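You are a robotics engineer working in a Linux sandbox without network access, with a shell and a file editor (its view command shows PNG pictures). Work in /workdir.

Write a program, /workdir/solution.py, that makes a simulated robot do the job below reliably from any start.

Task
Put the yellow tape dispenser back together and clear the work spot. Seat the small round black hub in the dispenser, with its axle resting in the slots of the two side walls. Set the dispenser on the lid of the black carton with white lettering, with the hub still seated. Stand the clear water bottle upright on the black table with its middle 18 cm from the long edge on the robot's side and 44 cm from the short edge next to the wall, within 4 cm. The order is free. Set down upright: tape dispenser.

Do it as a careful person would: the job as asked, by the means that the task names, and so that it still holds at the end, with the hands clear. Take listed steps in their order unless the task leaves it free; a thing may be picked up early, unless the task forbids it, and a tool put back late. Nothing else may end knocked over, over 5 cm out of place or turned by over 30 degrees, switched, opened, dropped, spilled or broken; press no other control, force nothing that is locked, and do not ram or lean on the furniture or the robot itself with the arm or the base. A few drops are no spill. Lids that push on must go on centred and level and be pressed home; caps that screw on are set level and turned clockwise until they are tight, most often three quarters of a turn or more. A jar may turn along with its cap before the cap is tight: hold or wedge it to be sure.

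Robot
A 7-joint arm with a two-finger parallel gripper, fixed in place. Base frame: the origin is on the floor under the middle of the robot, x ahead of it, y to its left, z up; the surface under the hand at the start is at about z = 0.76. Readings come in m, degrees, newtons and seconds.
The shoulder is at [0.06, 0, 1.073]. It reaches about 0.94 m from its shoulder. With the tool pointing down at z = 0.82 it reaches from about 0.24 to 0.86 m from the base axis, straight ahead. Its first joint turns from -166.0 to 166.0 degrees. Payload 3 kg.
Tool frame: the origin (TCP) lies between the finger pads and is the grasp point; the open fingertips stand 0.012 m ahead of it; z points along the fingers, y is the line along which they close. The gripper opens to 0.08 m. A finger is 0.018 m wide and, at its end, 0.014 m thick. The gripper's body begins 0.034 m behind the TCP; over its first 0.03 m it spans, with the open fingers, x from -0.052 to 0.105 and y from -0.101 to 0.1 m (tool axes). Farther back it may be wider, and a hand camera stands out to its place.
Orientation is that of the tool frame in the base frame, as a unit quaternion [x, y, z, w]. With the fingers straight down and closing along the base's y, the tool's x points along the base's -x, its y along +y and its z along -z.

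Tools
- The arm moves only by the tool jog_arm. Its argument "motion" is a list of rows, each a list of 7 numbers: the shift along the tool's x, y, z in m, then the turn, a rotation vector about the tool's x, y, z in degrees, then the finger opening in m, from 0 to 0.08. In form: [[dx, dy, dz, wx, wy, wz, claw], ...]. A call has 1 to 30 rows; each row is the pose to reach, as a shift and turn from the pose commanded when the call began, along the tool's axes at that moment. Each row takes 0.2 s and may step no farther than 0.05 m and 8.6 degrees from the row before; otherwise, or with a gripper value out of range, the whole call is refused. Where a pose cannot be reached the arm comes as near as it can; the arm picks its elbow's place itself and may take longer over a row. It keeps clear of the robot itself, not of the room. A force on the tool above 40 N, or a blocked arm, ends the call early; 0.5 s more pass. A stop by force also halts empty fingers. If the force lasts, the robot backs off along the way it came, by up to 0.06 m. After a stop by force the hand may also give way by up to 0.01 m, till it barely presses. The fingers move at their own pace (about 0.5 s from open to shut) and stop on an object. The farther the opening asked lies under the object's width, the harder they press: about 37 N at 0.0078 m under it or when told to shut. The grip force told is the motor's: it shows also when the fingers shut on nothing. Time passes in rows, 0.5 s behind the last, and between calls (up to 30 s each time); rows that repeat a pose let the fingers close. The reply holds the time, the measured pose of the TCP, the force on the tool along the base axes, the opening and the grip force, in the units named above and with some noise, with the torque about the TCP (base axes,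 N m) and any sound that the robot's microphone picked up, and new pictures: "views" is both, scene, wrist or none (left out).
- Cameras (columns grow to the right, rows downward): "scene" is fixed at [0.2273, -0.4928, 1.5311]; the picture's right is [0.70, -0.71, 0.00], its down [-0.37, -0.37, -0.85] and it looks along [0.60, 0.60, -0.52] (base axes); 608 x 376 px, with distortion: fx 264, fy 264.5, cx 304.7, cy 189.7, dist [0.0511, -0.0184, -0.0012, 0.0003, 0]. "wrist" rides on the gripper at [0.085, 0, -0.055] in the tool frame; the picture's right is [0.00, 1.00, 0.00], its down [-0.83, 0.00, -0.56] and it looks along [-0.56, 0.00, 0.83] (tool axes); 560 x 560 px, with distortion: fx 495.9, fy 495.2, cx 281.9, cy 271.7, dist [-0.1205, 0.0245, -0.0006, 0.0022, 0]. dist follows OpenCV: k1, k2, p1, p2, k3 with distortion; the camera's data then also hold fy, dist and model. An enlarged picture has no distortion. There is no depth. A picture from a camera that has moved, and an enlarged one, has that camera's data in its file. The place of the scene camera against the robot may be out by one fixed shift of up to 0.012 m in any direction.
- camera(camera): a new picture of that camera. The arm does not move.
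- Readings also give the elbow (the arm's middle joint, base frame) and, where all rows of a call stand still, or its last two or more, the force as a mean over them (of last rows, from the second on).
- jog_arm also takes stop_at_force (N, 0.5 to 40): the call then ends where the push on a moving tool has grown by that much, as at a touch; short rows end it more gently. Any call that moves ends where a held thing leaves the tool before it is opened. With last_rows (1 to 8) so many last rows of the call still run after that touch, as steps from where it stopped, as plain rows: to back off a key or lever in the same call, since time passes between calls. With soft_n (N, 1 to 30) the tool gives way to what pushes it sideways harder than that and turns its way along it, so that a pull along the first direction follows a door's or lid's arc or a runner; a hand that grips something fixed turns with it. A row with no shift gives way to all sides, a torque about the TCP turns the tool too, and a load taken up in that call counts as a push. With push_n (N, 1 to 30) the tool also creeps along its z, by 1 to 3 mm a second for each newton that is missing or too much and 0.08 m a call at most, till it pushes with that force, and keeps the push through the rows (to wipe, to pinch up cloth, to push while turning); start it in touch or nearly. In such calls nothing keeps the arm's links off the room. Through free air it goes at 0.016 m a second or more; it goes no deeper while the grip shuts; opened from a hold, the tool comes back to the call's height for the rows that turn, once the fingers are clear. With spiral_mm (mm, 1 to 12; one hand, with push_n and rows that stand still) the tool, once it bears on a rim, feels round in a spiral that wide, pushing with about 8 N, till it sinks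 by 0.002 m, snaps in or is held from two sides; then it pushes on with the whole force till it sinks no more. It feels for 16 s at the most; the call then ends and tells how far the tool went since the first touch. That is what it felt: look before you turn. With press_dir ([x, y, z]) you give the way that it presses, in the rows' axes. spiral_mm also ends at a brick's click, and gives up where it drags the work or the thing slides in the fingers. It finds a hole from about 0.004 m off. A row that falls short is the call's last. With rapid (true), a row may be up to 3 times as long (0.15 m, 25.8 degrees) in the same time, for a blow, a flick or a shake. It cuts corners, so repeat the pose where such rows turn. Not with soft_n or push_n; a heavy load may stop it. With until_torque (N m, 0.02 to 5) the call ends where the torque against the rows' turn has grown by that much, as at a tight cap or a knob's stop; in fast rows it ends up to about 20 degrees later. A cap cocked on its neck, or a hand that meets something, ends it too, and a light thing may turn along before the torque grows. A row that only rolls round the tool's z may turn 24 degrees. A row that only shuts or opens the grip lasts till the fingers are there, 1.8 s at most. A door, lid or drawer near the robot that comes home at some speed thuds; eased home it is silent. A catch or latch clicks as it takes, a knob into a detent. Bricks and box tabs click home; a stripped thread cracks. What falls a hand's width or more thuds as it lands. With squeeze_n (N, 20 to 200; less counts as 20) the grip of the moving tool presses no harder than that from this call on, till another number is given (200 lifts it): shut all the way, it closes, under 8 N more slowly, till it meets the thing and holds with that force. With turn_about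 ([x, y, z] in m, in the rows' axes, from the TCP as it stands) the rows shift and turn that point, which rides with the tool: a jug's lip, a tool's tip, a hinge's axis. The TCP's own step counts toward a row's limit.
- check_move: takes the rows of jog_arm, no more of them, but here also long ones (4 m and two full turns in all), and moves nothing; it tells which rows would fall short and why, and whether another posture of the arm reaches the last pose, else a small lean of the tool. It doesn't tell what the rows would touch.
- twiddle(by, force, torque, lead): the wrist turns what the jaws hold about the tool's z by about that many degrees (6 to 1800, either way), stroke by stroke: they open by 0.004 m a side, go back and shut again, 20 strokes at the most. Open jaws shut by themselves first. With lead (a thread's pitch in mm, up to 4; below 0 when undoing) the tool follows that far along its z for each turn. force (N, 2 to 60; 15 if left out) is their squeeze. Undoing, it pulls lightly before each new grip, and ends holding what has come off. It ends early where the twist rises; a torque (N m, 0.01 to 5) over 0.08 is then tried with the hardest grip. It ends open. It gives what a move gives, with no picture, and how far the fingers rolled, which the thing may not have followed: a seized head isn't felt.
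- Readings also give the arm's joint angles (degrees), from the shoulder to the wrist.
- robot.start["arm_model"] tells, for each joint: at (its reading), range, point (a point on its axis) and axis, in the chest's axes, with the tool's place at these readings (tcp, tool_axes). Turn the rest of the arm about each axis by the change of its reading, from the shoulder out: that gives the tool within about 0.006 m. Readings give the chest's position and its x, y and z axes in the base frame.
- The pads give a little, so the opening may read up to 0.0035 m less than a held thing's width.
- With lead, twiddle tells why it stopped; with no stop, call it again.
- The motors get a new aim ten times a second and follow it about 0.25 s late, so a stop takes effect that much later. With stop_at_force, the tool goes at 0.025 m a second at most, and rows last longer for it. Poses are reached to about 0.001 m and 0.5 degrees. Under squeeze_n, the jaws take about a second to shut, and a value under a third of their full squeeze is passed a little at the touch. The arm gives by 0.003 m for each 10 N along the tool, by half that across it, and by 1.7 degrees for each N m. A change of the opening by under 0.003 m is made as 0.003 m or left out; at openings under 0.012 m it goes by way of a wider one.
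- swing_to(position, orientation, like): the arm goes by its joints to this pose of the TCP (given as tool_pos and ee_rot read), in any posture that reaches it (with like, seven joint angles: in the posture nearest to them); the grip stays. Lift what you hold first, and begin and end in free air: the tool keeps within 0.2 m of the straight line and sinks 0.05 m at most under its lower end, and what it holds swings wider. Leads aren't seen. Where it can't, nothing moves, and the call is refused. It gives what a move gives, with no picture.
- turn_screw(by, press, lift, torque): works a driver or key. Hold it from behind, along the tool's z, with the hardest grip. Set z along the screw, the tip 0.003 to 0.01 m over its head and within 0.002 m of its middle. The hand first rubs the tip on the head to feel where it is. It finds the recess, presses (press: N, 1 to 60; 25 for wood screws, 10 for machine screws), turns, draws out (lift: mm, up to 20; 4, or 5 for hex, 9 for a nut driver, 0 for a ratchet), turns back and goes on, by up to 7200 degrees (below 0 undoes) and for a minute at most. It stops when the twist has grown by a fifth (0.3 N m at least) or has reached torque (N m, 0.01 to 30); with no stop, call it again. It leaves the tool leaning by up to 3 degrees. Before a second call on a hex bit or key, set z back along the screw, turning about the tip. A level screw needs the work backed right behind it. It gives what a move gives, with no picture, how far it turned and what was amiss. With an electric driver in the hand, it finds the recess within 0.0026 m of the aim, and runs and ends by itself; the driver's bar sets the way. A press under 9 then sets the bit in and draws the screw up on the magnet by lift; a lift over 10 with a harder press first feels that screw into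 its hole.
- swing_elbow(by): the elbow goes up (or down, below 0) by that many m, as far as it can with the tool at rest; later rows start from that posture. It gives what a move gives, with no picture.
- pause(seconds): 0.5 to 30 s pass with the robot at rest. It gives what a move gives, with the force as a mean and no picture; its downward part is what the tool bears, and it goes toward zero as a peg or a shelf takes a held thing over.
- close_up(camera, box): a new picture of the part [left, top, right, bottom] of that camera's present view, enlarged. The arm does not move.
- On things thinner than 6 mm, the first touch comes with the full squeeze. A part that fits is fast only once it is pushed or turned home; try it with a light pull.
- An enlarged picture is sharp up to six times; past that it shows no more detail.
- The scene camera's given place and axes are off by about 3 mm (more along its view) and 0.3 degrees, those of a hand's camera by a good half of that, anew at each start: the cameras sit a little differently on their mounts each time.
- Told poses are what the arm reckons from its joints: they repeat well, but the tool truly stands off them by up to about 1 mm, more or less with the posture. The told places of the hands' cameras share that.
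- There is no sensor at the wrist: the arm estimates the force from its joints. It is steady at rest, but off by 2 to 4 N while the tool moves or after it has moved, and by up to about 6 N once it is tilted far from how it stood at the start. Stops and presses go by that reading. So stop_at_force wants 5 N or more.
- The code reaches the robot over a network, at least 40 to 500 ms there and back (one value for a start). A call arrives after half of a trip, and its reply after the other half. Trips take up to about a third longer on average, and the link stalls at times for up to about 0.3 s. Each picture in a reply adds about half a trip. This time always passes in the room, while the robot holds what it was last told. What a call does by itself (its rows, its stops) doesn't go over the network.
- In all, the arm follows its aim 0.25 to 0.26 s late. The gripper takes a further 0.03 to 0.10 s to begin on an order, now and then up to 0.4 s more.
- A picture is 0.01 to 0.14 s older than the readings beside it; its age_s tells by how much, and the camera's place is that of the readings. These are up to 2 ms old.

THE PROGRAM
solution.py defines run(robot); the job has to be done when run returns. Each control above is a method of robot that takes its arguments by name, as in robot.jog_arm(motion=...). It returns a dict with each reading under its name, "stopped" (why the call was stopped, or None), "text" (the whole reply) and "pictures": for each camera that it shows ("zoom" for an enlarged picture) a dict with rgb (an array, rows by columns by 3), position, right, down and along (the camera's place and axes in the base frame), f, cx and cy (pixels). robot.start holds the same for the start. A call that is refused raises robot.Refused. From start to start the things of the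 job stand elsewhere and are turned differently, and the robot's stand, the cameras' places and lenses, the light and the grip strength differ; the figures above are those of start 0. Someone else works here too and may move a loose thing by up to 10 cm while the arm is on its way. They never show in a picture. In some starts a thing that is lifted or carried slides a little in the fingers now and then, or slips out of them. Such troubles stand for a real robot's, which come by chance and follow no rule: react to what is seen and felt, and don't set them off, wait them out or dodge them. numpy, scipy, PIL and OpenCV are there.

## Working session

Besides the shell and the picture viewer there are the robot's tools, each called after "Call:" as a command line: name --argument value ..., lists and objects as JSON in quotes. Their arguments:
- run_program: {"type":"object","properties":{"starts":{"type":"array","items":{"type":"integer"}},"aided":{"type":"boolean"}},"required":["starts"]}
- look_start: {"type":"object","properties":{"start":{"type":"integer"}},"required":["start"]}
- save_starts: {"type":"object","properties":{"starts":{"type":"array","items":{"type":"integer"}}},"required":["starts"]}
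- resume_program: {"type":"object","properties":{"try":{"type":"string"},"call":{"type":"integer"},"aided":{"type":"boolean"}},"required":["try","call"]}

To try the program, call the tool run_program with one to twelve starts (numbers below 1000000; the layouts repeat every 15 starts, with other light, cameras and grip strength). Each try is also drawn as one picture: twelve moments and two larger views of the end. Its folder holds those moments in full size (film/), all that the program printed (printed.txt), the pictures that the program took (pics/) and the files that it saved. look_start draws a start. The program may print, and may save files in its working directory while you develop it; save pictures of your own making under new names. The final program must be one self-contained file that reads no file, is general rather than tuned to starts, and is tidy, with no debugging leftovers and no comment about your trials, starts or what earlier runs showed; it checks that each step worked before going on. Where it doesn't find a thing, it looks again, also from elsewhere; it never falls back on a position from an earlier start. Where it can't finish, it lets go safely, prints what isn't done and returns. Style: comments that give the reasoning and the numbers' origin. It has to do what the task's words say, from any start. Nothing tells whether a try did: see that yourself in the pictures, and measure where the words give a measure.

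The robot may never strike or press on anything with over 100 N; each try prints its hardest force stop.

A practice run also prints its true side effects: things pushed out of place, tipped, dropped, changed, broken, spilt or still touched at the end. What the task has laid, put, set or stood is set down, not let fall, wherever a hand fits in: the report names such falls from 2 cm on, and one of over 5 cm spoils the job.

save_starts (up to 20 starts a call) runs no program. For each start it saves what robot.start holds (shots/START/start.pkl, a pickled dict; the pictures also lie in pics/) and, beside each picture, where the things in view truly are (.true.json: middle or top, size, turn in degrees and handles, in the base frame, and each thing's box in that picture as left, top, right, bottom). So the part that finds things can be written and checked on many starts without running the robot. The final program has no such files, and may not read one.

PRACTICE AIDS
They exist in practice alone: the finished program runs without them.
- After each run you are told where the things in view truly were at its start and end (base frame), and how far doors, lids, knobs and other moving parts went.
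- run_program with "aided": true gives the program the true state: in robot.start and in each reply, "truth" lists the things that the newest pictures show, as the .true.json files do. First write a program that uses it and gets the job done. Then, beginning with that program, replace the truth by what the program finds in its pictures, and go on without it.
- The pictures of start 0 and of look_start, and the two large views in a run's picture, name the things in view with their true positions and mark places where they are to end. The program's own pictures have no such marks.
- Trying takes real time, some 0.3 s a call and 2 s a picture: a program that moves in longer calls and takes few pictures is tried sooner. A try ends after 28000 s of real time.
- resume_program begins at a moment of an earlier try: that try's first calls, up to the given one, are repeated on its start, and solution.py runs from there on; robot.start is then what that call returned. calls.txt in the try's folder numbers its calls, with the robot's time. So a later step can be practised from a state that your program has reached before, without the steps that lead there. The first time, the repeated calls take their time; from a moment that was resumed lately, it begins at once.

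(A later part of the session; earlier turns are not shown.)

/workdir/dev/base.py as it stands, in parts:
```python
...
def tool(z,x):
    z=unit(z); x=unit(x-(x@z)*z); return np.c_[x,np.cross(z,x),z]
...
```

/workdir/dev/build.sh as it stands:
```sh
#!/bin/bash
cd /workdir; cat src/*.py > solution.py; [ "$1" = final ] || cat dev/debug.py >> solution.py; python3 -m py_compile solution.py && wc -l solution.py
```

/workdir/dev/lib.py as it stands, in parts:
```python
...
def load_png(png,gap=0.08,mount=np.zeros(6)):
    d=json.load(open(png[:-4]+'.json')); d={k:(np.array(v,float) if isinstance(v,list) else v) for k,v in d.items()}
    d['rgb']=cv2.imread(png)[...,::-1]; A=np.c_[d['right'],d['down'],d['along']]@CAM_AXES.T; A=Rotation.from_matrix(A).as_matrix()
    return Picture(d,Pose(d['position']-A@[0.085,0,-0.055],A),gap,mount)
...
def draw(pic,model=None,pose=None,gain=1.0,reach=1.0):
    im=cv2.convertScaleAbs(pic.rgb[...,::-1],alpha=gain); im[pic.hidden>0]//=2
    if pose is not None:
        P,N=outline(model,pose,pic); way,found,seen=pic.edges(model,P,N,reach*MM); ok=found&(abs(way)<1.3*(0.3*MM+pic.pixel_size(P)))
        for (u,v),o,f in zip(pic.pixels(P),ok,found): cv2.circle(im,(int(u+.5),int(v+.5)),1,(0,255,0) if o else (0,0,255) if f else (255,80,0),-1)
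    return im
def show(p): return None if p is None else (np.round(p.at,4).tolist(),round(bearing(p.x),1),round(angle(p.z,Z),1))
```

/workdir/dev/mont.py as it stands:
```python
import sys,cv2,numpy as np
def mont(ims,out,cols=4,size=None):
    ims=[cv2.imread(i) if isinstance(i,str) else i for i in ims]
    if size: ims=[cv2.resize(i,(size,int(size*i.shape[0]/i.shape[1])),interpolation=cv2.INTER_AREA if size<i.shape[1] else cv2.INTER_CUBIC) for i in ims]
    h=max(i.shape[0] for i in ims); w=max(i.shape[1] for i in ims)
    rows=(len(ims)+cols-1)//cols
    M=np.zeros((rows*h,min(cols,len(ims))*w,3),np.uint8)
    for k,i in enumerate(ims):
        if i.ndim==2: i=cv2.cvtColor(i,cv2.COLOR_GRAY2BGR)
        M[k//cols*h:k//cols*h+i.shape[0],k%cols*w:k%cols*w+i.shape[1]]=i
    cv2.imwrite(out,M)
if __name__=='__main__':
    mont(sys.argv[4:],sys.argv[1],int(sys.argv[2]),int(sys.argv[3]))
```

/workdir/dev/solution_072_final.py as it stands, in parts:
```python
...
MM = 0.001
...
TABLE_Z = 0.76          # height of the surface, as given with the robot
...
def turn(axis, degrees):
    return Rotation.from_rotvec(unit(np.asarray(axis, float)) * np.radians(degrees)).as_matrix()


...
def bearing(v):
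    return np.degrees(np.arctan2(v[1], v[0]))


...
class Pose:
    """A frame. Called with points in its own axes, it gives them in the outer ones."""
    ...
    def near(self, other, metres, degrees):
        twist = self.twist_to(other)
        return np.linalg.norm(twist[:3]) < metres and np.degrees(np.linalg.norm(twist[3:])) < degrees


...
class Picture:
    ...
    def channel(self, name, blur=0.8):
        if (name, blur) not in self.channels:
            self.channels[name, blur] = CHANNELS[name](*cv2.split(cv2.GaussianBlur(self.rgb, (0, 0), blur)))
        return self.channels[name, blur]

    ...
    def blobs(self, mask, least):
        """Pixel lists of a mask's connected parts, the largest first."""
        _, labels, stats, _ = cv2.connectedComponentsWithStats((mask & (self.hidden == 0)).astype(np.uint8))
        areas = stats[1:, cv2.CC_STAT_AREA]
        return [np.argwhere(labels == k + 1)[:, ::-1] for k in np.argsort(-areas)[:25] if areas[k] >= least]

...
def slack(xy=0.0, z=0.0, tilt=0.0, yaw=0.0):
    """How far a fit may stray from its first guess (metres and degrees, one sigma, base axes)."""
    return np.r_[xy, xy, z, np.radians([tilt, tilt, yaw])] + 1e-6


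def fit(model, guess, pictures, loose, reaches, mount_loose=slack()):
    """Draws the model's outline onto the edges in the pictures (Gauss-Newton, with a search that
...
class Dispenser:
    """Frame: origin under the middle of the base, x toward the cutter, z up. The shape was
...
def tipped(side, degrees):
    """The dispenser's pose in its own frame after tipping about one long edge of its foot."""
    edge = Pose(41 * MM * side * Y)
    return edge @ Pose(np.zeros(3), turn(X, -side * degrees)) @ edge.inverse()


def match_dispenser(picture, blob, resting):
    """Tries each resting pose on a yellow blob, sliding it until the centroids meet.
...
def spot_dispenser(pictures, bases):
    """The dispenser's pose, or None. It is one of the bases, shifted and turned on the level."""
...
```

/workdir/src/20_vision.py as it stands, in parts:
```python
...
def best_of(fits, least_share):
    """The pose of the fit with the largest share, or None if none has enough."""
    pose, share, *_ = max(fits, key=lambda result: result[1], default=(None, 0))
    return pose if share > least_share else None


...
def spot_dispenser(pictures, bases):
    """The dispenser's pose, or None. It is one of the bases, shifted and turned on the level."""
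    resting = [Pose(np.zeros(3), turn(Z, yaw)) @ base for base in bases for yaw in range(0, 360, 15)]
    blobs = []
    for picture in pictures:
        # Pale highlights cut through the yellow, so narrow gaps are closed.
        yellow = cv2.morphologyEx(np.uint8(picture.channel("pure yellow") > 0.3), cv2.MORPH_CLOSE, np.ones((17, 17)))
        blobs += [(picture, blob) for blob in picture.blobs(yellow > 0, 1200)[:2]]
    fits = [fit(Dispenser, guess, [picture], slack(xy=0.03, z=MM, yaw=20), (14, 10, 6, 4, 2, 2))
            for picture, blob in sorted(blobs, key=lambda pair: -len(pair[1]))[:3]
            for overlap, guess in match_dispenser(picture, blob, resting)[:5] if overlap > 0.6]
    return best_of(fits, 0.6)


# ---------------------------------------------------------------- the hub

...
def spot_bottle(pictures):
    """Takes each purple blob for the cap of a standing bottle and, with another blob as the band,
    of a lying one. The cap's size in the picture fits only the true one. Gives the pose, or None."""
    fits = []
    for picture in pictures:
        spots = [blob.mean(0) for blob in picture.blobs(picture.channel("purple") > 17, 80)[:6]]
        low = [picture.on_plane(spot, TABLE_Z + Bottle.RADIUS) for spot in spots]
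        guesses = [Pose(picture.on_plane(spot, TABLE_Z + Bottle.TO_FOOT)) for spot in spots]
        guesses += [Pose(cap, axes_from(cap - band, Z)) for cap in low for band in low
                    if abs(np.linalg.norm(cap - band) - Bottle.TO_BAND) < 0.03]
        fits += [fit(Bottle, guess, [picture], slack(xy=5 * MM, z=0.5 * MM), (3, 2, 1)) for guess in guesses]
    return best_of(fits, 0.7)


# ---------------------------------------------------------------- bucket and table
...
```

```bash
cd /workdir; sed -n 8,42p runs/077_start8/log.txt | cut -c1-210; sed -n 54,62p runs/077_start8/trace.txt | cut -c1-200; echo; sed -n 76,100p runs/077_start7/log.txt | cut -c1-200; sed -n 235,262p runs/077_start7/trace.txt | cut -c1-150
```

```text
[  51.7 #32]   find_dispenser [848.3 149.5 760.1] az-103.4 zt0.0@-18 | true [0.85, 0.151, 0.811] -13.0 0  shares[0.96, 0.41, 0.96, 0.31, 0.96]
[  55.7 #35]   find_hub [ 564.5 -114.9  781.2] az-1.4 zt13.0@29 | true [0.565, -0.115, 0.781] 120.0 13  shares[0.95, 0.95, 0.61, 0.62, 0.51, 0.48]
[  55.7 #35] > bring_to_work_spot
[  63.0 #40]   refit Dispenser [849.3 151.1 760. ] az-103.4 zt0.0@169 shares[1.0]
[  64.7 #42]   refit Dispenser [848.9 149.4 760.1] az-103.4 zt0.0@-154 shares[1.0]
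[  75.3 #51]   feel False  | q[ 10  65  -4  55  18  56 103] gap 0.08 F[ 0.  -1.2  2.7] z 0.8111
[  75.3 #51]   approach [848.9 149.4 760.1] az-103.4 zt0.0@-154  
[  78.3 #53]   clasp None  | q[ 10  66  -4  54  18  57 103] gap 0.067 F[ 3.9 -0.4  2.7] z 0.8116
[  87.0 #59]    stopped: stopped in row 4: the held thing left the tool; the commanded pose is now the measured one [1.7, 0.1, 1.9] 0.0
[  87.0 #59] !! SETBACK what was held has slipped out of the fingers
[  87.0 #59] > recover
[  97.2 #64]   recover None  
[ 101.0 #67]   find_dispenser [789.3 -79.  759.4] az-2.8 zt0.0@-60 | true [0.79, -0.079, 0.811] 87.0 0  shares[0.95, 0.47, 0.25, 0.95]
[ 103.5 #69]   find_hub [ 564.4 -115.2  781.2] az0.6 zt13.1@31 | true [0.565, -0.115, 0.781] 120.0 13  shares[0.96, 0.75, 0.55, 0.52, 0.53, 0.62]
[ 103.5 #69] > bring_to_work_spot
[ 109.9 #74]   refit Dispenser [790.9 -79.  759.6] az-2.8 zt0.0@-30 shares[0.94]
[ 111.7 #76]   refit Dispenser [791.9 -79.  759.9] az-2.9 zt0.0@-15 shares[1.0]
[ 122.4 #85]   feel False  | q[-8 56  2 71 -2 53 -2] gap 0.08 F[0.1 0.8 2.8] z 0.8127
[ 122.4 #85]   approach [789.3 -78.8 759.9] az-2.9 zt0.0@-15  
[ 125.4 #87]   clasp None  | q[-8 56  2 71 -2 53 -2] gap 0.0666 F[-2.4  0.9  4.8] z 0.8127
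[ 127.4 #88]    stopped: stopped in row 3: the held thing left the tool; the commanded pose is now the measured one [-0.5, 1.8, 1.6] 0.0572
[ 127.4 #88] !! SETBACK what was held has slipped out of the fingers
[ 127.4 #88] > recover
[ 132.7 #92]   recover None  
[ 135.1 #94]   find_dispenser [791.  -81.6 760.2] az-5.0 zt0.0@-37 | true [0.791, -0.081, 0.811] 85.0 0  shares[0.96, 0.17, 0.96, 0.22, 0.1]
[ 137.7 #96]   find_hub [ 564.2 -115.2  781.2] az0.1 zt12.9@30 | true [0.565, -0.115, 0.781] 120.0 13  shares[0.95, 0.95, 0.68, 0.58, 0.49, 0.46]
[ 137.7 #96] > bring_to_work_spot
[ 144.0 #101]   refit Dispenser [791.4 -81.4 760.1] az-5.0 zt0.0@6 shares[0.94]
[ 146.0 #103]   refit Dispenser [791.5 -81.3 760.1] az-5.1 zt0.0@-1 shares[1.0]
[ 156.5 #112]   feel False  | q[-6 56  0 71  0 53 -2] gap 0.08 F[-1.1 -0.5  3.5] z 0.8124
[ 156.5 #112]   approach [791.  -81.3 760.1] az-5.1 zt0.0@-1  
[ 159.5 #114]   clasp None  | q[-6 56  0 70  0 54 -1] gap 0.0666 F[-1.4  3.9  2.6] z 0.8126
[ 174.7 #125]    stopped: stopped in row 12: the force on the tool changed by as much as was asked; the commanded pose now lies on the r [-1.1, 0.8, -3.9] 0.0666
[ 175.8 #126]   feel True  | q[ -56   31   21  120  -20   32 -167] gap 0.0666 F[-0.4 -0.1 -4.5] z 0.8127
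[ 180.4 #129]   bring_to_work_spot None  
53 78.3 p[0.847, 0.1389, 0.8116] r[0.781, 0.615, 0.082, -0.067] q[10, 66, -4, 54, 18, 57, 103] gap 0.067 28.9 F[3.9, -0.4, 2.7] T[0.02, 0.25, 0.0]
54 80.2 p[0.8464, 0.1387, 0.8419] r[0.781, 0.615, 0.082, -0.066] q[10, 62, -4, 56, 18, 59, 103] gap 0.067 29.0 F[-1.1, 0.9, -7.2] T[-0.15, -0.09, -0.1]
55 81.3 p[0.8434, 0.11, 0.8606] r[0.711, 0.695, 0.074, -0.073] q[7, 61, -3, 55, 16, 64, 90] gap 0.067 29.0 F[-1.1, -2.7, -8.1] T[0.11, -0.04, 0.0]
56 82.7 p[0.8366, 0.054, 0.8614] r[0.555, 0.825, 0.057, -0.086] q[2, 63, 0, 50, 12, 72, 65] gap 0.067 28.9 F[0.7, 0.0, -7.4] T[-0.28, -0.02, -0.07]
57 84.0 p[0.8287, 0.0019, 0.861] r[0.373, 0.922, 0.041, -0.098] q[-3, 67, 2, 42, 7, 81, 40] gap 0.067 29.3 F[1.0, 1.5, -6.0] T[-0.23, -0.04, 0.15]
58 85.4 p[0.8143, -0.0478, 0.8615] r[0.177, 0.979, 0.018, -0.103] q[-5, 65, 2, 45, 2, 82, 16] gap 0.067 29.3 F[-1.4, -0.3, -5.8] T[-0.19, -0.14, 0.0]
59 87.0 p[0.794, -0.0927, 0.8612] r[-0.035, 0.994, -0.005, -0.103] q[-8, 58, 3, 57, -5, 77, -9] gap 0.0 20.4 F[1.7, 0.1, 1.9] T[-0.06, 0.08, 0.11]
60 88.0 p[0.794, -0.0925, 0.8612] r[-0.035, 0.994, -0.004, -0.103] q[-8, 58, 3, 57, -5, 77, -9] gap 0.0 20.2 F[2.3, -0.7, 1.3] T[0.0, 0.15, 0.08]
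61 89.7 p[0.7937, -0.0924, 0.8601] r[-0.035, 0.994, -0.004, -0.103] q[-8, 58, 3, 57, -5, 76, -9] gap 0.0 20.5 F[2.6, -0.4, 1.9] T[-0.02, 0.2, 0.12]

[ 344.6 #221]   aim_at_slots [ 646.  -243.7  837.4] az-112.5 zt147.6@67 | true [0.617, -0.227, 0.811] -112.0 0  shares[0.94]
[ 356.3 #229]    stopped: stopped in row 21: the force on the tool changed by as much as was asked; the commanded pose now lies on the r [3.7, 0.8, 3.4] 0.0736
[ 357.3 #230]   feel True  | q[ -39   37   11  103   34   50 -122] gap 0.0736 F[5.1 0.  3.2] z 0.8401
[ 360.9 #233]   seat_hub None  
[ 398.8 #260] !! SETBACK the dispenser is not recognised shares[0.1, 1.0, 1.0, 0.74, 0.76, 0.1]
[ 398.8 #260] > recover
[ 398.8 #260]   recover None  
[ 409.6 #268]   find_dispenser [ 615.7 -227.4  760.1] az156.8 zt0.0@-137 | true [0.617, -0.229, 0.811] -113.0 0  shares[0.77, 0.1, 1.0, 1.0, 0.69, 0.62]
[ 415.1 #271]   find_hub_in_dispenser [-33.2  -0.3  74. ] az89.9 zt90.1@90 | true [0.647, -0.241, 0.833] -23.0 90  shares[0.28, 0.33, 0.61, 0.61, 0.3, 0.3]
[ 421.7 #274]   find_lid [ 767.7  596.  1033. ] az-0.2 zt0.0@119 | true [0.769, 0.598, 1.034] 90.0 None  shares[0.95, 0.46, 0.95, 0.95, 0.95, 0.95]
[ 421.7 #274] > bring_to_lid
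[ 431.7 #279]   refit Dispenser [ 615.5 -228.1  760.7] az156.8 zt0.0@167 shares[1.0]
[ 433.5 #281]   refit Dispenser [ 620.8 -230.1  760.6] az156.8 zt0.0@161 shares[1.0]
[ 441.8 #287]   feel False  | q[ -22   30   -1  133   -4  -10 -176] gap 0.0777 F[ 0.7 -2.   0.7] z 0.8246
[ 441.8 #287]   approach [ 615.5 -227.8  760.6] az156.8 zt0.0@161  
[ 444.8 #289]   clasp None  | q[ -22   30   -1  133   -4  -10 -176] gap 0.0633 F[-2.  -3.8  0.3] z 0.8246
[ 466.4 #302]    stopped: stopped in row 14: the force on the tool changed by as much as was asked; the commanded pose now lies on the r [-0.5, -0.8, -4.1] 0.0633
[ 467.4 #303]   feel True  | q[  39   47    1   53  -12   52 -132] gap 0.0633 F[-0.7 -0.7 -4.2] z 1.1045
[ 469.2 #304]    (moved tape hub [0.771 0.524 1.112] -> [0.771 0.541 1.107] -2.0 90 )
[ 471.8 #306]   bring_to_lid None  
[ 477.2 #309]   find_dispenser [ 737.3  539.6 1033. ] az179.2 zt0.0@-4 | true [0.739, 0.541, 1.085] -91.0 0  shares[0.85, 0.47, 0.08, 0.27, 0.16]
[ 480.1 #311]   find_hub_in_dispenser [-33.   -0.4  74.2] az90.1 zt90.1@90 | true [0.771, 0.54, 1.107] -1.0 90  shares[0.19, 0.21, 0.3, 0.49, 0.51, 0.35]
[ 482.9 #313]   find_bottle [771.5 410.3 992. ] az-0.0 zt0.0@-80 | true [0.772, 0.411, 0.878] 38.0 0  shares[0.94, 0.1, 0.0, 0.06]
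[ 482.9 #313] > move_bottle
[ 488.9 #317]   refit Bottle [772.1 411.5 991.8] az-0.0 zt0.0@56 shares[1.0]
234 363.3 p[0.5957, -0.2139, 0.9856] r[-0.122, 0.981, 0.145, 0.026] q[-26, 14, 0, 113, 18, 61, -50] gap 0.0777 0.1 F[0.7, -1.6, 3.2] T[0.11, 0.01, 0.1
235 366.0 p[0.5439, -0.1606, 1.0557] r[0.361, 0.932, 0.014, -0.034] q[-19, -3, 0, 124, 2, 63, 22] gap 0.0777 0.0 F[1.3, -0.9, 1.0] T[0.12, 0.09, 0.08]
236 366.7 p[0.5439, -0.1608, 1.055] r[0.361, 0.932, 0.013, -0.034] q[-18, -3, 0, 124, 2, 63, 22] gap 0.0777 0.0 F[1.5, -0.7, 1.4] T[0.12, 0.09, 0.12]
237 368.7 p[0.3955, -0.325, 1.2118] r[0.466, 0.882, 0.029, -0.064] q[-43, -12, -1, 109, 1, 90, 11] gap 0.0777 0.2 F[0.7, -0.8, 1.1] T[0.12, 0.09, 0.2]
238 370.2 p[0.1835, -0.3397, 1.358] r[0.571, 0.814, 0.062, -0.085] q[-72, -20, 1, 95, 1, 117, 0] gap 0.0777 0.0 F[0.8, -0.2, 0.7] T[0.13, 0.09, 0.18]
239 371.0 p[0.1838, -0.3397, 1.358] r[0.57, 0.814, 0.062, -0.086] q[-72, -20, 1, 94, 0, 118, 0] gap 0.0777 0.1 F[0.3, -0.6, 1.2] T[0.16, 0.01, 0.16]
240 372.9 p[0.3563, -0.2071, 1.3577] r[0.3, 0.948, 0.031, -0.104] q[-35, -20, 0, 94, 0, 118, 0] gap 0.0777 0.0 F[1.4, -1.0, 1.5] T[0.16, 0.09, 0.14]
241 373.7 p[0.356, -0.2075, 1.3578] r[0.301, 0.948, 0.032, -0.103] q[-35, -20, 0, 94, 0, 118, 0] gap 0.0777 0.1 F[1.3, -1.2, 1.7] T[0.17, 0.09, 0.13]
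242 375.3 p[0.4768, -0.2083, 1.2113] r[0.324, 0.943, 0.019, -0.072] q[-25, -12, -2, 109, 1, 91, 11] gap 0.0777 0.1 F[1.1, 0.5, -0.1] T[0.0, -0.03, 0.2
243 376.7 p[0.5415, -0.1594, 1.0549] r[0.358, 0.933, 0.014, -0.035] q[-21, -4, 2, 125, 2, 63, 22] gap 0.0777 0.1 F[0.0, -0.9, 1.6] T[0.2, -0.03, 0.05]
244 377.4 p[0.541, -0.1594, 1.0547] r[0.359, 0.933, 0.014, -0.035] q[-21, -4, 2, 125, 2, 63, 22] gap 0.0777 0.0 F[0.4, -0.3, 1.3] T[0.12, 0.01, 0.07]
245 379.2 p[0.3946, -0.3229, 1.2111] r[0.465, 0.883, 0.027, -0.066] q[-43, -12, -1, 110, 1, 90, 11] gap 0.0777 0.0 F[1.5, 0.1, 0.1] T[0.1, 0.21, 0.24]
246 380.8 p[0.1825, -0.3388, 1.358] r[0.571, 0.814, 0.061, -0.088] q[-72, -20, 1, 95, 0, 118, 0] gap 0.0777 0.0 F[0.2, 0.5, 3.3] T[-0.03, -0.07, 0.15]
247 381.5 p[0.1837, -0.3396, 1.3579] r[0.571, 0.814, 0.061, -0.088] q[-72, -20, 1, 94, 0, 118, 0] gap 0.0777 0.0 F[0.0, -0.2, 1.5] T[0.03, -0.04, 0.14
248 383.4 p[0.3566, -0.2069, 1.3577] r[0.3, 0.948, 0.031, -0.102] q[-35, -20, 0, 94, 0, 118, 0] gap 0.0777 0.0 F[0.7, -0.1, 0.6] T[-0.02, 0.02, 0.16]
249 384.2 p[0.3565, -0.2072, 1.3579] r[0.3, 0.948, 0.031, -0.102] q[-35, -20, 0, 94, 0, 118, 0] gap 0.0777 0.1 F[-0.3, 0.3, 0.6] T[0.0, -0.04, 0.13]
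250 385.8 p[0.4773, -0.2082, 1.2116] r[0.324, 0.943, 0.02, -0.071] q[-26, -12, -1, 109, 1, 91, 11] gap 0.0777 0.0 F[0.6, -0.4, 0.7] T[0.16, -0.02, 0.0
251 387.3 p[0.5419, -0.1586, 1.0547] r[0.361, 0.932, 0.015, -0.034] q[-22, -4, 3, 125, 2, 63, 22] gap 0.0777 0.0 F[-0.9, -1.8, 1.1] T[0.29, -0.2, 0.18
252 388.0 p[0.5415, -0.1589, 1.0547] r[0.36, 0.932, 0.015, -0.034] q[-22, -4, 3, 125, 2, 63, 22] gap 0.0777 0.1 F[-0.7, -2.0, 1.2] T[0.33, -0.19, 0.2]
253 389.8 p[0.3955, -0.3227, 1.2116] r[0.464, 0.883, 0.027, -0.063] q[-44, -12, 0, 110, 1, 90, 11] gap 0.0777 0.1 F[1.0, -0.8, 0.6] T[0.21, 0.11, 0.14
254 391.4 p[0.1835, -0.3399, 1.3582] r[0.571, 0.814, 0.064, -0.086] q[-72, -20, 1, 94, 1, 118, 0] gap 0.0777 0.1 F[1.2, -1.2, 1.9] T[0.14, 0.09, 0.09]
255 392.2 p[0.1839, -0.3397, 1.3577] r[0.57, 0.814, 0.064, -0.088] q[-71, -20, 1, 94, 0, 118, 0] gap 0.0777 0.1 F[1.6, -1.1, 2.4] T[0.14, 0.13, 0.09]
256 394.2 p[0.3569, -0.2067, 1.3582] r[0.299, 0.948, 0.031, -0.105] q[-35, -20, 0, 94, 0, 118, 0] gap 0.0777 0.1 F[-0.5, -0.5, 1.6] T[0.12, -0.17, 0.1
257 395.0 p[0.3564, -0.207, 1.3583] r[0.299, 0.948, 0.033, -0.101] q[-35, -20, 0, 94, 0, 118, 0] gap 0.0777 0.1 F[-0.4, -0.8, 0.2] T[0.21, -0.06, 0.19
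258 396.6 p[0.4769, -0.208, 1.2117] r[0.327, 0.942, 0.019, -0.07] q[-26, -12, -1, 109, 1, 91, 11] gap 0.0777 0.0 F[-0.7, -1.1, 0.3] T[0.17, -0.13, 0.0
259 398.0 p[0.5415, -0.1589, 1.055] r[0.36, 0.932, 0.012, -0.036] q[-22, -4, 3, 124, 2, 63, 22] gap 0.0777 0.1 F[1.5, -0.4, 0.6] T[0.16, 0.1, 0.23]
260 398.8 p[0.5413, -0.1592, 1.0546] r[0.36, 0.932, 0.012, -0.036] q[-22, -4, 3, 125, 2, 63, 22] gap 0.0777 0.1 F[1.5, -0.1, 0.8] T[0.12, 0.12, 0.26]
261 400.6 p[0.3951, -0.3238, 1.2111] r[0.464, 0.883, 0.028, -0.065] q[-44, -12, 0, 110, 1, 90, 11] gap 0.0777 0.0 F[1.3, 0.0, 2.3] T[0.06, 0.16, 0.18]
```

```bash
cd /workdir/dev; cat > t30.py <<'EOF'
from lib import *
fs=[f for f in sorted(glob.glob('/workdir/runs/077_start7/pics/*_wrist.png'))]
out=[]
for f in fs:
    p=load_png(f)
    if np.linalg.norm(p.tool.at-[0.5415,-0.159,1.055])<0.006:
        r=spot_dispenser([p],[Pose(TABLE_Z*Z),Pose(1.034*Z)]); print(f[-14:],show(r))
        yellow = cv2.morphologyEx(np.uint8(p.channel("pure yellow") > 0.3), cv2.MORPH_CLOSE, np.ones((17, 17)))
        bl=p.blobs(yellow>0,1200)[:2]
        rest=[Pose(np.zeros(3), turn(Z, yaw)) @ base for base in [Pose(TABLE_Z*Z),Pose(1.034*Z)] for yaw in range(0, 360, 15)]
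        for b in bl:
            for o,g in match_dispenser(p,b,rest)[:6]:
                q,sh,_=fit(Dispenser,g,[p],slack(xy=0.03, z=MM, yaw=20), (14, 10, 6, 4, 2, 2)); print('   ',len(b),round(o,2),show(g),'->',show(q),round(sh,2))
        if r is None and not out: out=[draw(p,Dispenser,Pose([.617,-.229,.76],turn(Z,157))),cv2.cvtColor(yellow*255,cv2.COLOR_GRAY2BGR)]
cv2.imwrite('/workdir/v/t30.png',np.hstack(out))
EOF
OMP_NUM_THREADS=1 python3 t30.py | head -40
```

```text
/215_wrist.png ([0.6164, -0.228, 0.7571], np.float64(157.5), np.float64(0.0))
    23142 0.71 ([0.6194, -0.2195, 0.76], np.float64(165.0), np.float64(0.0)) -> ([0.6164, -0.228, 0.7571], np.float64(157.5), np.float64(0.0)) 1.0
    23142 0.7 ([0.6193, -0.2239, 0.76], np.float64(150.0), np.float64(0.0)) -> ([0.6163, -0.228, 0.7571], np.float64(157.5), np.float64(0.0)) 1.0
    23142 0.65 ([0.6123, -0.219, 0.76], np.float64(-30.0), np.float64(0.0)) -> ([0.6186, -0.2273, 0.7609], np.float64(-26.2), np.float64(0.0)) 0.34
    23142 0.62 ([0.6117, -0.2165, 0.76], np.float64(-15.0), np.float64(0.0)) -> ([0.6196, -0.2225, 0.7595], np.float64(-17.8), np.float64(0.0)) 0.18
    23142 0.53 ([0.6185, -0.2253, 0.76], np.float64(135.0), np.float64(0.0)) -> ([0.6176, -0.2254, 0.7603], np.float64(137.3), np.float64(0.0)) 0.08
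    23142 0.52 ([0.6176, -0.2161, 0.76], np.float64(180.0), np.float64(0.0)) -> ([0.617, -0.2167, 0.7601], np.float64(178.0), np.float64(0.0)) 0.08
/275_wrist.png None
    18963 0.58 ([0.6088, -0.2124, 0.76], np.float64(165.0), np.float64(0.0)) -> ([0.616, -0.2293, 0.7572], np.float64(156.7), np.float64(0.0)) 1.0
    18963 0.57 ([0.6082, -0.2163, 0.76], np.float64(150.0), np.float64(0.0)) -> ([0.616, -0.2293, 0.7572], np.float64(156.7), np.float64(0.0)) 1.0
    18963 0.54 ([0.6015, -0.2094, 0.76], np.float64(-15.0), np.float64(0.0)) -> ([0.6162, -0.2194, 0.7596], np.float64(-17.2), np.float64(0.0)) 0.14
    18963 0.51 ([0.6015, -0.2115, 0.76], np.float64(-30.0), np.float64(0.0)) -> ([0.6179, -0.2289, 0.7606], np.float64(-26.7), np.float64(0.0)) 0.31
    18963 0.49 ([0.6058, -0.2085, 0.76], np.float64(180.0), np.float64(0.0)) -> ([0.6118, -0.2085, 0.7595], np.float64(178.7), np.float64(0.0)) 0.09
    18963 0.44 ([0.5993, -0.2073, 0.76], np.float64(0.0), np.float64(0.0)) -> ([0.5986, -0.2071, 0.7599], np.float64(-1.2), np.float64(0.0)) 0.07
/284_wrist.png None
    18915 0.58 ([0.6072, -0.212, 0.76], np.float64(165.0), np.float64(0.0)) -> ([0.6162, -0.2292, 0.7574], np.float64(156.7), np.float64(0.0)) 1.0
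    18915 0.57 ([0.607, -0.216, 0.76], np.float64(150.0), np.float64(0.0)) -> ([0.6162, -0.2292, 0.7574], np.float64(156.7), np.float64(0.0)) 1.0
    18915 0.54 ([0.6, -0.2088, 0.76], np.float64(-15.0), np.float64(0.0)) -> ([0.6176, -0.2186, 0.7596], np.float64(-16.3), np.float64(0.0)) 0.13
    18915 0.51 ([0.6001, -0.211, 0.76], np.float64(-30.0), np.float64(0.0)) -> ([0.6178, -0.2297, 0.7602], np.float64(-25.4), np.float64(0.0)) 0.31
    18915 0.49 ([0.6043, -0.2079, 0.76], np.float64(180.0), np.float64(0.0)) -> ([0.6065, -0.2069, 0.7602], np.float64(178.0), np.float64(0.0)) 0.07
    18915 0.44 ([0.5979, -0.2068, 0.76], np.float64(0.0), np.float64(0.0)) -> ([0.5813, -0.206, 0.76], np.float64(-0.7), np.float64(0.0)) 0.07
/292_wrist.png None
    19152 0.58 ([0.6075, -0.2166, 0.76], np.float64(150.0), np.float64(0.0)) -> ([0.616, -0.2293, 0.7572], np.float64(156.7), np.float64(0.0)) 1.0
    19152 0.58 ([0.6075, -0.2125, 0.76], np.float64(165.0), np.float64(0.0)) -> ([0.616, -0.2293, 0.7572], np.float64(156.7), np.float64(0.0)) 1.0
    19152 0.54 ([0.6006, -0.2097, 0.76], np.float64(-15.0), np.float64(0.0)) -> ([0.6166, -0.2198, 0.7596], np.float64(-17.2), np.float64(0.0)) 0.14
    19152 0.52 ([0.6008, -0.2117, 0.76], np.float64(-30.0), np.float64(0.0)) -> ([0.6176, -0.2297, 0.7602], np.float64(-25.2), np.float64(0.0)) 0.32
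    19152 0.48 ([0.6063, -0.2088, 0.76], np.float64(180.0), np.float64(0.0)) -> ([0.6122, -0.2087, 0.7598], np.float64(178.6), np.float64(0.0)) 0.08
    19152 0.43 ([0.598, -0.2076, 0.76], np.float64(0.0), np.float64(0.0)) -> ([0.5809, -0.2073, 0.76], np.float64(0.1), np.float64(0.0)) 0.08
/301_wrist.png None
    19080 0.58 ([0.6077, -0.2121, 0.76], np.float64(165.0), np.float64(0.0)) -> ([0.6162, -0.2294, 0.7572], np.float64(156.7), np.float64(0.0)) 1.0
    19080 0.58 ([0.6075, -0.2163, 0.76], np.float64(150.0), np.float64(0.0)) -> ([0.6162, -0.2294, 0.7572], np.float64(156.7), np.float64(0.0)) 1.0
    19080 0.54 ([0.6004, -0.2093, 0.76], np.float64(-15.0), np.float64(0.0)) -> ([0.6166, -0.2191, 0.7596], np.float64(-16.8), np.float64(0.0)) 0.15
    19080 0.52 ([0.6007, -0.2113, 0.76], np.float64(-30.0), np.float64(0.0)) -> ([0.6178, -0.2298, 0.7603], np.float64(-25.4), np.float64(0.0)) 0.31
    19080 0.49 ([0.6057, -0.2084, 0.76], np.float64(180.0), np.float64(0.0)) -> ([0.6092, -0.2078, 0.7597], np.float64(178.4), np.float64(0.0)) 0.07
    19080 0.44 ([0.5979, -0.2073, 0.76], np.float64(0.0), np.float64(0.0)) -> ([0.5808, -0.2069, 0.7601], np.float64(0.1), np.float64(0.0)) 0.07
```

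View /workdir/v/t30.png

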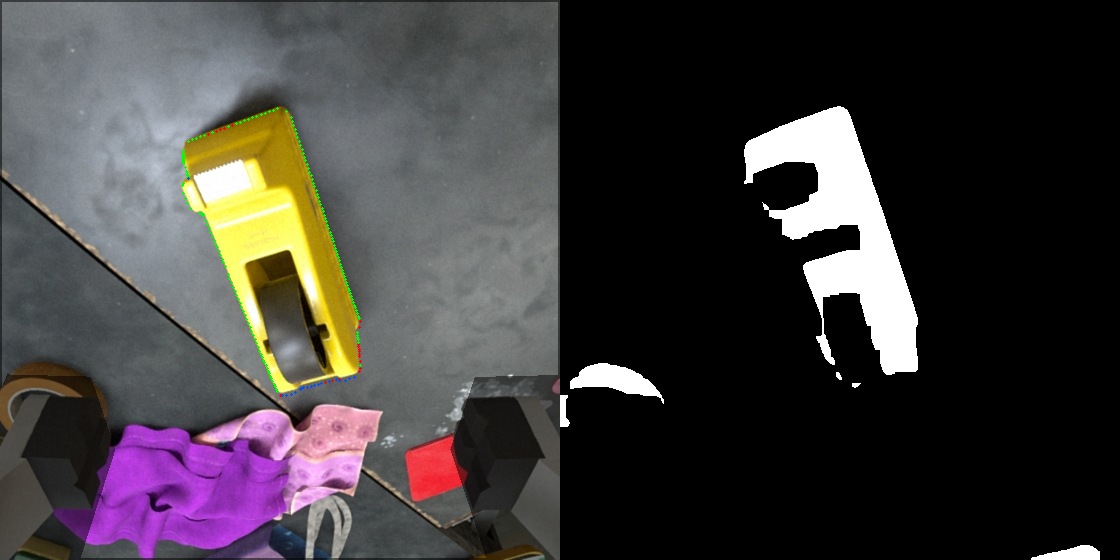

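```bash
cd /workdir/dev; cat > t31.py <<'EOF'
from lib import *
from multiprocessing import Pool
def cands(p,bases):
    resting = [Pose(np.zeros(3), turn(Z, yaw)) @ base for base in bases for yaw in range(0, 360, 15)]
    yellow = cv2.morphologyEx(np.uint8(p.channel("pure yellow") > 0.3), cv2.MORPH_CLOSE, np.ones((17, 17)))
    return [(o,g) for b in p.blobs(yellow>0,1200)[:2] for o,g in match_dispenser(p,b,resting)[:5] if o>0.45]
def one(f):
    p=load_png(f); out=[]
    if p.tool.at[2]<0.98: return out
    for name,bases in (('stand',[Pose(TABLE_Z*Z),Pose(1.034*Z)]),('topple',[Pose(TABLE_Z*Z)@tipped(s,Dispenser.TOPPLED) for s in (1,-1)])):
        c=cands(p,bases)
        fits=[(o,*fit(Dispenser,g,[p],slack(xy=0.03, z=MM, yaw=20), (14, 10, 6, 4, 2, 2))[:2]) for o,g in c]
        old=max((x for x in fits if x[0]>0.6 and x[2]>0.6),key=lambda x:x[2],default=None); new=max((x for x in fits if x[2]>0.6),key=lambda x:x[2],default=None)
        if new and (not old or not old[1].near(new[1],0.006,3)): out.append(f'{f[14:]} {name} old {old and (show(old[1])[0],round(old[2],2))} new ov {new[0]:.2f} {show(new[1])[0]} {bearing(new[1].x):.0f} sh {new[2]:.2f}')
        if new: break
    return out
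if __name__=='__main__':
    fs=sorted(glob.glob('/workdir/runs/072_*/pics/*_wrist.png')+glob.glob('/workdir/runs/067_*/pics/*_wrist.png')+glob.glob('/workdir/runs/077_*/pics/*_wrist.png')); print(len(fs))
    with Pool(4) as p:
        for o in p.imap(one,fs,8):
            for l in o: print(l,flush=True)
EOF
time OMP_NUM_THREADS=1 timeout 560 python3 t31.py
```

```text
1434
067_start138/pics/102_wrist.png stand old None new ov 0.58 [0.1843, -0.5861, 0.76] 103 sh 1.00
072_start161/pics/193_wrist.png stand old None new ov 0.51 [0.9357, -0.1119, 1.0423] -44 sh 0.76
077_start3/pics/103_wrist.png stand old None new ov 0.57 [0.1848, -0.5903, 0.76] 102 sh 1.00
077_start7/pics/275_wrist.png stand old None new ov 0.58 [0.616, -0.2293, 0.7572] 157 sh 1.00
077_start7/pics/284_wrist.png stand old None new ov 0.58 [0.6162, -0.2292, 0.7574] 157 sh 1.00
077_start7/pics/292_wrist.png stand old None new ov 0.58 [0.616, -0.2293, 0.7572] 157 sh 1.00
077_start7/pics/301_wrist.png stand old None new ov 0.58 [0.6162, -0.2294, 0.7572] 157 sh 1.00
real	0m54.647s
user	1m41.936s
sys	0m5.735s
```

```bash
cd /workdir; python3 - <<'EOF'
p='src/20_vision.py'; s=open(p).read()
old=s[s.index("    fits = [fit(Dispenser, guess, [picture], slack(xy=0.03"):s.index("# ---------------------------------------------------------------- the hub")]
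new='''    fits = []
    for picture, blob in sorted(blobs, key=lambda pair: -len(pair[1]))[:3]:
        for overlap, guess in match_dispenser(picture, blob, resting)[:5]:
            if overlap > 0.5:
                pose, share, _ = fit(Dispenser, guess, [picture], slack(xy=0.03, z=MM, yaw=20), (14, 10, 6, 4, 2, 2))
                # Where glare has bleached much of the blob, the outline has to fit all the better.
                fits.append((pose, share - 3 * max(0.6 - overlap, 0)))
    return best_of(fits, 0.6)


'''
s=s.replace(old,new); open(p,'w').write(s)
EOF
cd dev; OMP_NUM_THREADS=1 python3 t30.py 2>&1 | grep wrist; OMP_NUM_THREADS=1 python3 - <<'EOF'
from lib import *
print(spot_dispenser([load_png('/workdir/runs/072_start161/pics/193_wrist.png')],[Pose(TABLE_Z*Z),Pose(1.034*Z)]))
EOF
cd ..; dev/build.sh final; awk 'length>120' src/*.py; python3 -m pyflakes solution.py 2>&1 | head
```

```text
/215_wrist.png ([0.6164, -0.228, 0.7571], np.float64(157.5), np.float64(0.0))
/275_wrist.png ([0.616, -0.2293, 0.7572], np.float64(156.7), np.float64(0.0))
/284_wrist.png ([0.6162, -0.2292, 0.7574], np.float64(156.7), np.float64(0.0))
/292_wrist.png ([0.616, -0.2293, 0.7572], np.float64(156.7), np.float64(0.0))
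/301_wrist.png ([0.6162, -0.2294, 0.7572], np.float64(156.7), np.float64(0.0))
None
1701 solution.py
python3.13: No module named pyflakes
```

```bash
cd /workdir; cp -r src src_bak_078; cp solution.py dev/solution_078_final.py; tail -3 solution.py
```

```text
def run(robot):
    Job(robot).run()
```

Call:
run_program --starts '[168,169,170,171,172,173,174,175,176,177,178,179]'

```text
start 168: the program ran to its end; ended at 417 s after 260 calls; force stops 0; side effects: none; picture: runs/078_start168/film.png
truly, at the start (base frame, m): tape hub middle [0.354, -0.446, 0.781], turned 75.0 degrees; dispenser hub seat top [0.676, -0.62, 0.796], turned -58.0 degrees; tape dispenser middle [0.648, -0.637, 0.811], turned -58.0 degrees; carton top top [0.896, -0.121, 1.034], turned 45.0 degrees; water bottle middle [0.765, -0.256, 0.878], turned -7.0 degrees; black work table top [0.299, -0.564, 0.76], turned 45.0 degrees
truly, at the end (base frame, m): tape hub middle [0.922, -0.115, 1.107], turned -1.0 degrees; tape dispenser middle [0.888, -0.114, 1.085], turned -90.0 degrees; water bottle middle [0.429, -0.139, 0.878], turned 0.0 degrees; bottle cap middle [0.429, -0.139, 0.991], turned 0.0 degrees; bucket lid middle [0.607, 0.033, 1.038], turned 45.0 degrees
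truly, parts that move: carton lid turns from 0 (shut) to 115 (open) degrees: -0 at the start, -0 to -0 on the way, -0 at the end
Setback: the dispenser slides in the fingers
Setback: what was held has slipped out of the fingers
Setback: what was held has slipped out of the fingers

start 169: the program ran to its end; ended at 315 s after 194 calls; force stops 0; side effects: none; picture: runs/078_start169/film.png
truly, at the start (base frame, m): tape hub middle [0.615, -0.065, 0.781], turned 120.0 degrees; dispenser hub seat top [0.921, -0.083, 0.796], turned -114.0 degrees; tape dispenser middle [0.891, -0.069, 0.811], turned -114.0 degrees; carton top top [0.769, 0.548, 1.034], turned 90.0 degrees; water bottle middle [0.772, 0.361, 0.878], turned 38.0 degrees; black work table top [0.66, -0.187, 0.76], turned 90.0 degrees
truly, at the end (base frame, m): tape hub middle [0.784, 0.49, 1.107], turned 0.0 degrees; dispenser hub seat top [0.784, 0.491, 1.07], turned -90.0 degrees; tape dispenser middle [0.751, 0.491, 1.085], turned -90.0 degrees; water bottle middle [0.454, 0.203, 0.878], turned 53.0 degrees; black work table top [0.66, -0.187, 0.76], turned 90.0 degrees; bottle cap middle [0.454, 0.203, 0.991], turned 53.0 degrees; bucket lid middle [0.456, 0.453, 1.038], turned 90.0 degrees
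truly, parts that move: carton lid turns from 0 (shut) to 115 (open) degrees: -0 at the start, -0 to -0 on the way, -0 at the end

start 170: the program ran to its end; ended at 280 s after 152 calls; force stops 0; side effects: none; picture: runs/078_start170/film.png
truly, at the start (base frame, m): tape hub middle [0.565, -0.015, 0.781], turned 120.0 degrees; dispenser hub seat top [0.885, 0.056, 0.796], turned -16.0 degrees; tape dispenser middle [0.876, 0.024, 0.811], turned -16.0 degrees; carton top top [0.719, 0.598, 1.034], turned 90.0 degrees; water bottle middle [0.722, 0.411, 0.878], turned 38.0 degrees; black work table top [0.61, -0.137, 0.76], turned 90.0 degrees; bucket lid middle [0.406, 0.503, 1.038], turned 90.0 degrees
truly, at the end (base frame, m): tape hub middle [0.741, 0.543, 1.107], turned 178.0 degrees; dispenser hub seat top [0.741, 0.541, 1.07], turned -91.0 degrees; tape dispenser middle [0.708, 0.542, 1.085], turned -91.0 degrees; water bottle middle [0.402, 0.249, 0.878], turned 53.0 degrees; black work table top [0.61, -0.137, 0.76], turned 90.0 degrees; bottle cap middle [0.402, 0.249, 0.991], turned 53.0 degrees; bucket lid middle [0.406, 0.503, 1.038], turned 90.0 degrees
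truly, parts that move: carton lid turns from 0 (shut) to 115 (open) degrees: -0 at the start, -0 to -0 on the way, -0 at the end

start 171: the program ran to its end; ended at 296 s after 187 calls; force stops 0; side effects: none; picture: runs/078_start171/film.png
truly, at the start (base frame, m): tape hub middle [0.565, -0.165, 0.781], turned 120.0 degrees; tape dispenser middle [0.873, 0.135, 0.811], turned -180.0 degrees; carton top top [0.719, 0.448, 1.034], turned 90.0 degrees; water bottle middle [0.722, 0.261, 0.878], turned 38.0 degrees; black work table top [0.61, -0.287, 0.76], turned 90.0 degrees
truly, at the end (base frame, m): tape hub middle [0.755, 0.445, 1.107], turned 0.0 degrees; dispenser hub seat top [0.755, 0.445, 1.07], turned -90.0 degrees; tape dispenser middle [0.722, 0.444, 1.085], turned -90.0 degrees; water bottle middle [0.403, 0.103, 0.878], turned 53.0 degrees; black work table top [0.61, -0.287, 0.76], turned 90.0 degrees; bottle cap middle [0.403, 0.103, 0.991], turned 53.0 degrees; bucket lid middle [0.406, 0.353, 1.038], turned 90.0 degrees
truly, parts that move: carton lid turns from 0 (shut) to 115 (open) degrees: -0 at the start, -0 to -0 on the way, -0 at the end

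start 172: the program ran to its end; ended at 319 s after 205 calls; force stops 0; side effects: none; picture: runs/078_start172/film.png
truly, at the start (base frame, m): tape hub middle [0.615, -0.015, 0.781], turned 120.0 degrees; dispenser hub seat top [0.897, 0.226, 0.796], turned -5.0 degrees; tape dispenser middle [0.894, 0.193, 0.811], turned -5.0 degrees; carton top top [0.769, 0.598, 1.034], turned 90.0 degrees; water bottle middle [0.772, 0.411, 0.878], turned 38.0 degrees; black work table top [0.66, -0.137, 0.76], turned 90.0 degrees
truly, at the end (base frame, m): tape hub middle [0.672, 0.608, 1.107], turned 91.0 degrees; tape dispenser middle [0.673, 0.575, 1.085], turned 0.0 degrees; carton top top [0.767, 0.598, 1.034], turned 90.0 degrees; water bottle middle [0.452, 0.254, 0.878], turned 38.0 degrees; black work table top [0.66, -0.137, 0.76], turned 90.0 degrees; bottle cap middle [0.452, 0.254, 0.991], turned 38.0 degrees; bucket lid middle [0.456, 0.503, 1.038], turned 90.0 degrees
truly, parts that move: carton lid turns from 0 (shut) to 115 (open) degrees: -0 at the start, -0 to -0 on the way, -0 at the end

start 173: the program ran to its end; ended at 320 s after 214 calls; force stops 0; side effects: none; picture: runs/078_start173/film.png
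truly, at the start (base frame, m): tape hub middle [0.565, -0.115, 0.781], turned 120.0 degrees; tape dispenser middle [0.85, 0.151, 0.811], turned -13.0 degrees; carton top top [0.719, 0.498, 1.034], turned 90.0 degrees; water bottle middle [0.722, 0.311, 0.878], turned 38.0 degrees; black work table top [0.61, -0.237, 0.76], turned 90.0 degrees
truly, at the end (base frame, m): tape hub middle [0.733, 0.522, 1.107], turned 45.0 degrees; tape dispenser middle [0.708, 0.498, 1.085], turned -45.0 degrees; water bottle middle [0.401, 0.153, 0.878], turned 53.0 degrees; black work table top [0.61, -0.237, 0.76], turned 90.0 degrees; bottle cap middle [0.401, 0.153, 0.991], turned 53.0 degrees; bucket lid middle [0.406, 0.403, 1.038], turned 90.0 degrees
truly, parts that move: carton lid turns from 0 (shut) to 115 (open) degrees: -0 at the start, -0 to -0 on the way, -0 at the end
Setback: what was held has slipped out of the fingers

start 174: the program ran to its end; ended at 393 s after 263 calls; force stops 0; side effects: none; picture: runs/078_start174/film.png
truly, at the start (base frame, m): tape hub middle [0.565, -0.165, 0.781], turned 120.0 degrees; tape dispenser middle [0.909, -0.08, 0.811], turned -19.0 degrees; carton top top [0.719, 0.448, 1.034], turned 90.0 degrees; water bottle middle [0.722, 0.261, 0.878], turned 38.0 degrees; black work table top [0.61, -0.287, 0.76], turned 90.0 degrees; bucket lid middle [0.406, 0.353, 1.038], turned 90.0 degrees; berry filling pail lid middle [0.603, 0.452, 0.936], turned 82.0 degrees; red bucket middle [0.406, 0.353, 0.888], turned 90.0 degrees; carton lid middle [0.719, 0.446, 1.033], turned to -0.0 degrees (shut 0.0, open 115.0); bottle cap middle [0.722, 0.261, 0.991], turned 38.0 degrees; decorating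 set carton middle [0.719, 0.448, 0.985], turned 90.0 degrees
truly, at the end (base frame, m): tape hub middle [0.754, 0.446, 1.107], turned 0.0 degrees; dispenser hub seat top [0.754, 0.446, 1.07], turned -90.0 degrees; tape dispenser middle [0.72, 0.446, 1.085], turned -90.0 degrees; carton top top [0.719, 0.448, 1.034], turned 90.0 degrees; water bottle middle [0.402, 0.102, 0.878], turned 53.0 degrees; black work table top [0.61, -0.287, 0.76], turned 90.0 degrees; bottle cap middle [0.402, 0.102, 0.991], turned 53.0 degrees; bucket lid middle [0.406, 0.353, 1.038], turned 90.0 degrees
truly, parts that move: carton lid turns from 0 (shut) to 115 (open) degrees: -0 at the start, -0 to -0 on the way, -0 at the end
Setback: the fingers touched something on their way to the hub

start 175: the program ran to its end; ended at 413 s after 263 calls; force stops 0; side effects: none; picture: runs/078_start175/film.png
truly, at the start (base frame, m): tape hub middle [0.565, -0.115, 0.781], turned 120.0 degrees; tape dispenser middle [0.896, 0.192, 0.811], turned 115.0 degrees; carton top top [0.719, 0.498, 1.034], turned 90.0 degrees; water bottle middle [0.722, 0.311, 0.878], turned 38.0 degrees; black work table top [0.61, -0.237, 0.76], turned 90.0 degrees; bucket lid middle [0.406, 0.403, 1.038], turned 90.0 degrees
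truly, at the end (base frame, m): tape hub middle [0.732, 0.521, 1.107], turned 45.0 degrees; tape dispenser middle [0.708, 0.496, 1.085], turned -45.0 degrees; water bottle middle [0.4, 0.153, 0.878], turned 68.0 degrees; black work table top [0.61, -0.237, 0.76], turned 90.0 degrees; bottle cap middle [0.4, 0.153, 0.991], turned 68.0 degrees; bucket lid middle [0.406, 0.403, 1.038], turned 90.0 degrees; red bucket middle [0.406, 0.403, 0.888], turned 90.0 degrees
truly, parts that move: carton lid turns from 0 (shut) to 115 (open) degrees: -0 at the start, -0 to -0 on the way, -0 at the end
Setback: the dispenser slides in the fingers
Setback: the dispenser slides in the fingers

start 176: the program ran to its end; ended at 323 s after 188 calls; force stops 0; side effects: none; picture: runs/078_start176/film.png
truly, at the start (base frame, m): tape hub middle [0.389, -0.481, 0.781], turned 75.0 degrees; dispenser hub seat top [0.493, -0.6, 0.796], turned 57.0 degrees; tape dispenser middle [0.521, -0.618, 0.811], turned 57.0 degrees; carton top top [0.931, -0.156, 1.034], turned 45.0 degrees; water bottle middle [0.801, -0.291, 0.878], turned -7.0 degrees; black work table top [0.334, -0.599, 0.76], turned 45.0 degrees
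truly, at the end (base frame, m): tape hub middle [0.907, -0.214, 1.107], turned -44.0 degrees; dispenser hub seat top [0.907, -0.215, 1.07], turned -135.0 degrees; tape dispenser middle [0.883, -0.191, 1.085], turned -135.0 degrees; water bottle middle [0.464, -0.18, 0.878], turned -7.0 degrees; bottle cap middle [0.464, -0.18, 0.991], turned -7.0 degrees; bucket lid middle [0.643, -0.002, 1.038], turned 45.0 degrees
truly, parts that move: carton lid turns from 0 (shut) to 115 (open) degrees: -0 at the start, -0 to -0 on the way, -0 at the end

start 177: the program ran to its end; ended at 314 s after 193 calls; force stops 0; side effects: none; picture: runs/078_start177/film.png
truly, at the start (base frame, m): tape hub middle [0.615, -0.065, 0.781], turned 120.0 degrees; dispenser hub seat top [0.926, -0.078, 0.796], turned -123.0 degrees; tape dispenser middle [0.898, -0.059, 0.811], turned -123.0 degrees; carton top top [0.769, 0.548, 1.034], turned 90.0 degrees; water bottle middle [0.772, 0.361, 0.878], turned 38.0 degrees; black work table top [0.66, -0.187, 0.76], turned 90.0 degrees; bucket lid middle [0.456, 0.453, 1.038], turned 90.0 degrees
truly, at the end (base frame, m): tape hub middle [0.783, 0.491, 1.107], turned 0.0 degrees; dispenser hub seat top [0.783, 0.491, 1.07], turned -90.0 degrees; tape dispenser middle [0.75, 0.491, 1.085], turned -90.0 degrees; water bottle middle [0.452, 0.204, 0.878], turned 38.0 degrees; black work table top [0.66, -0.187, 0.76], turned 90.0 degrees; bottle cap middle [0.452, 0.204, 0.991], turned 38.0 degrees; bucket lid middle [0.456, 0.453, 1.038], turned 90.0 degrees
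truly, parts that move: carton lid turns from 0 (shut) to 115 (open) degrees: -0 at the start, -0 to -0 on the way, -0 at the end

start 178: the program ran to its end; ended at 272 s after 180 calls; force stops 0; side effects: none; picture: runs/078_start178/film.png
truly, at the start (base frame, m): tape hub middle [0.565, -0.015, 0.781], turned 120.0 degrees; dispenser hub seat top [0.847, 0.136, 0.796], turned -172.0 degrees; tape dispenser middle [0.843, 0.169, 0.811], turned -172.0 degrees; carton top top [0.719, 0.598, 1.034], turned 90.0 degrees; water bottle middle [0.722, 0.411, 0.878], turned 38.0 degrees; black work table top [0.61, -0.137, 0.76], turned 90.0 degrees; bucket lid middle [0.406, 0.503, 1.038], turned 90.0 degrees
truly, at the end (base frame, m): tape hub middle [0.743, 0.542, 1.107], turned 0.0 degrees; dispenser hub seat top [0.743, 0.543, 1.07], turned -90.0 degrees; tape dispenser middle [0.71, 0.543, 1.085], turned -90.0 degrees; water bottle middle [0.402, 0.254, 0.878], turned 53.0 degrees; black work table top [0.61, -0.137, 0.76], turned 90.0 degrees; bottle cap middle [0.402, 0.254, 0.991], turned 53.0 degrees; bucket lid middle [0.406, 0.503, 1.038], turned 90.0 degrees
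truly, parts that move: carton lid turns from 0 (shut) to 115 (open) degrees: -0 at the start, -0 to -0 on the way, -0 at the end
Setback: what was held has slipped out of the fingers

start 179: the program ran to its end; ended at 328 s after 196 calls; force stops 0; side effects: none; picture: runs/078_start179/film.png
truly, at the start (base frame, m): tape hub middle [0.565, -0.015, 0.781], turned 120.0 degrees; dispenser hub seat top [0.875, -0.011, 0.796], turned 176.0 degrees; tape dispenser middle [0.877, 0.022, 0.811], turned 176.0 degrees; carton top top [0.719, 0.598, 1.034], turned 90.0 degrees; water bottle middle [0.722, 0.411, 0.878], turned 38.0 degrees; black work table top [0.61, -0.137, 0.76], turned 90.0 degrees
truly, at the end (base frame, m): tape hub middle [0.742, 0.541, 1.107], turned 0.0 degrees; dispenser hub seat top [0.743, 0.54, 1.07], turned -90.0 degrees; tape dispenser middle [0.709, 0.54, 1.085], turned -90.0 degrees; water bottle middle [0.4, 0.253, 0.878], turned 53.0 degrees; black work table top [0.61, -0.137, 0.76], turned 90.0 degrees; bottle cap middle [0.4, 0.253, 0.991], turned 53.0 degrees; bucket lid middle [0.406, 0.503, 1.038], turned 90.0 degrees
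truly, parts that move: carton lid turns from 0 (shut) to 115 (open) degrees: -0 at the start, -0 to -0 on the way, -0 at the end
```

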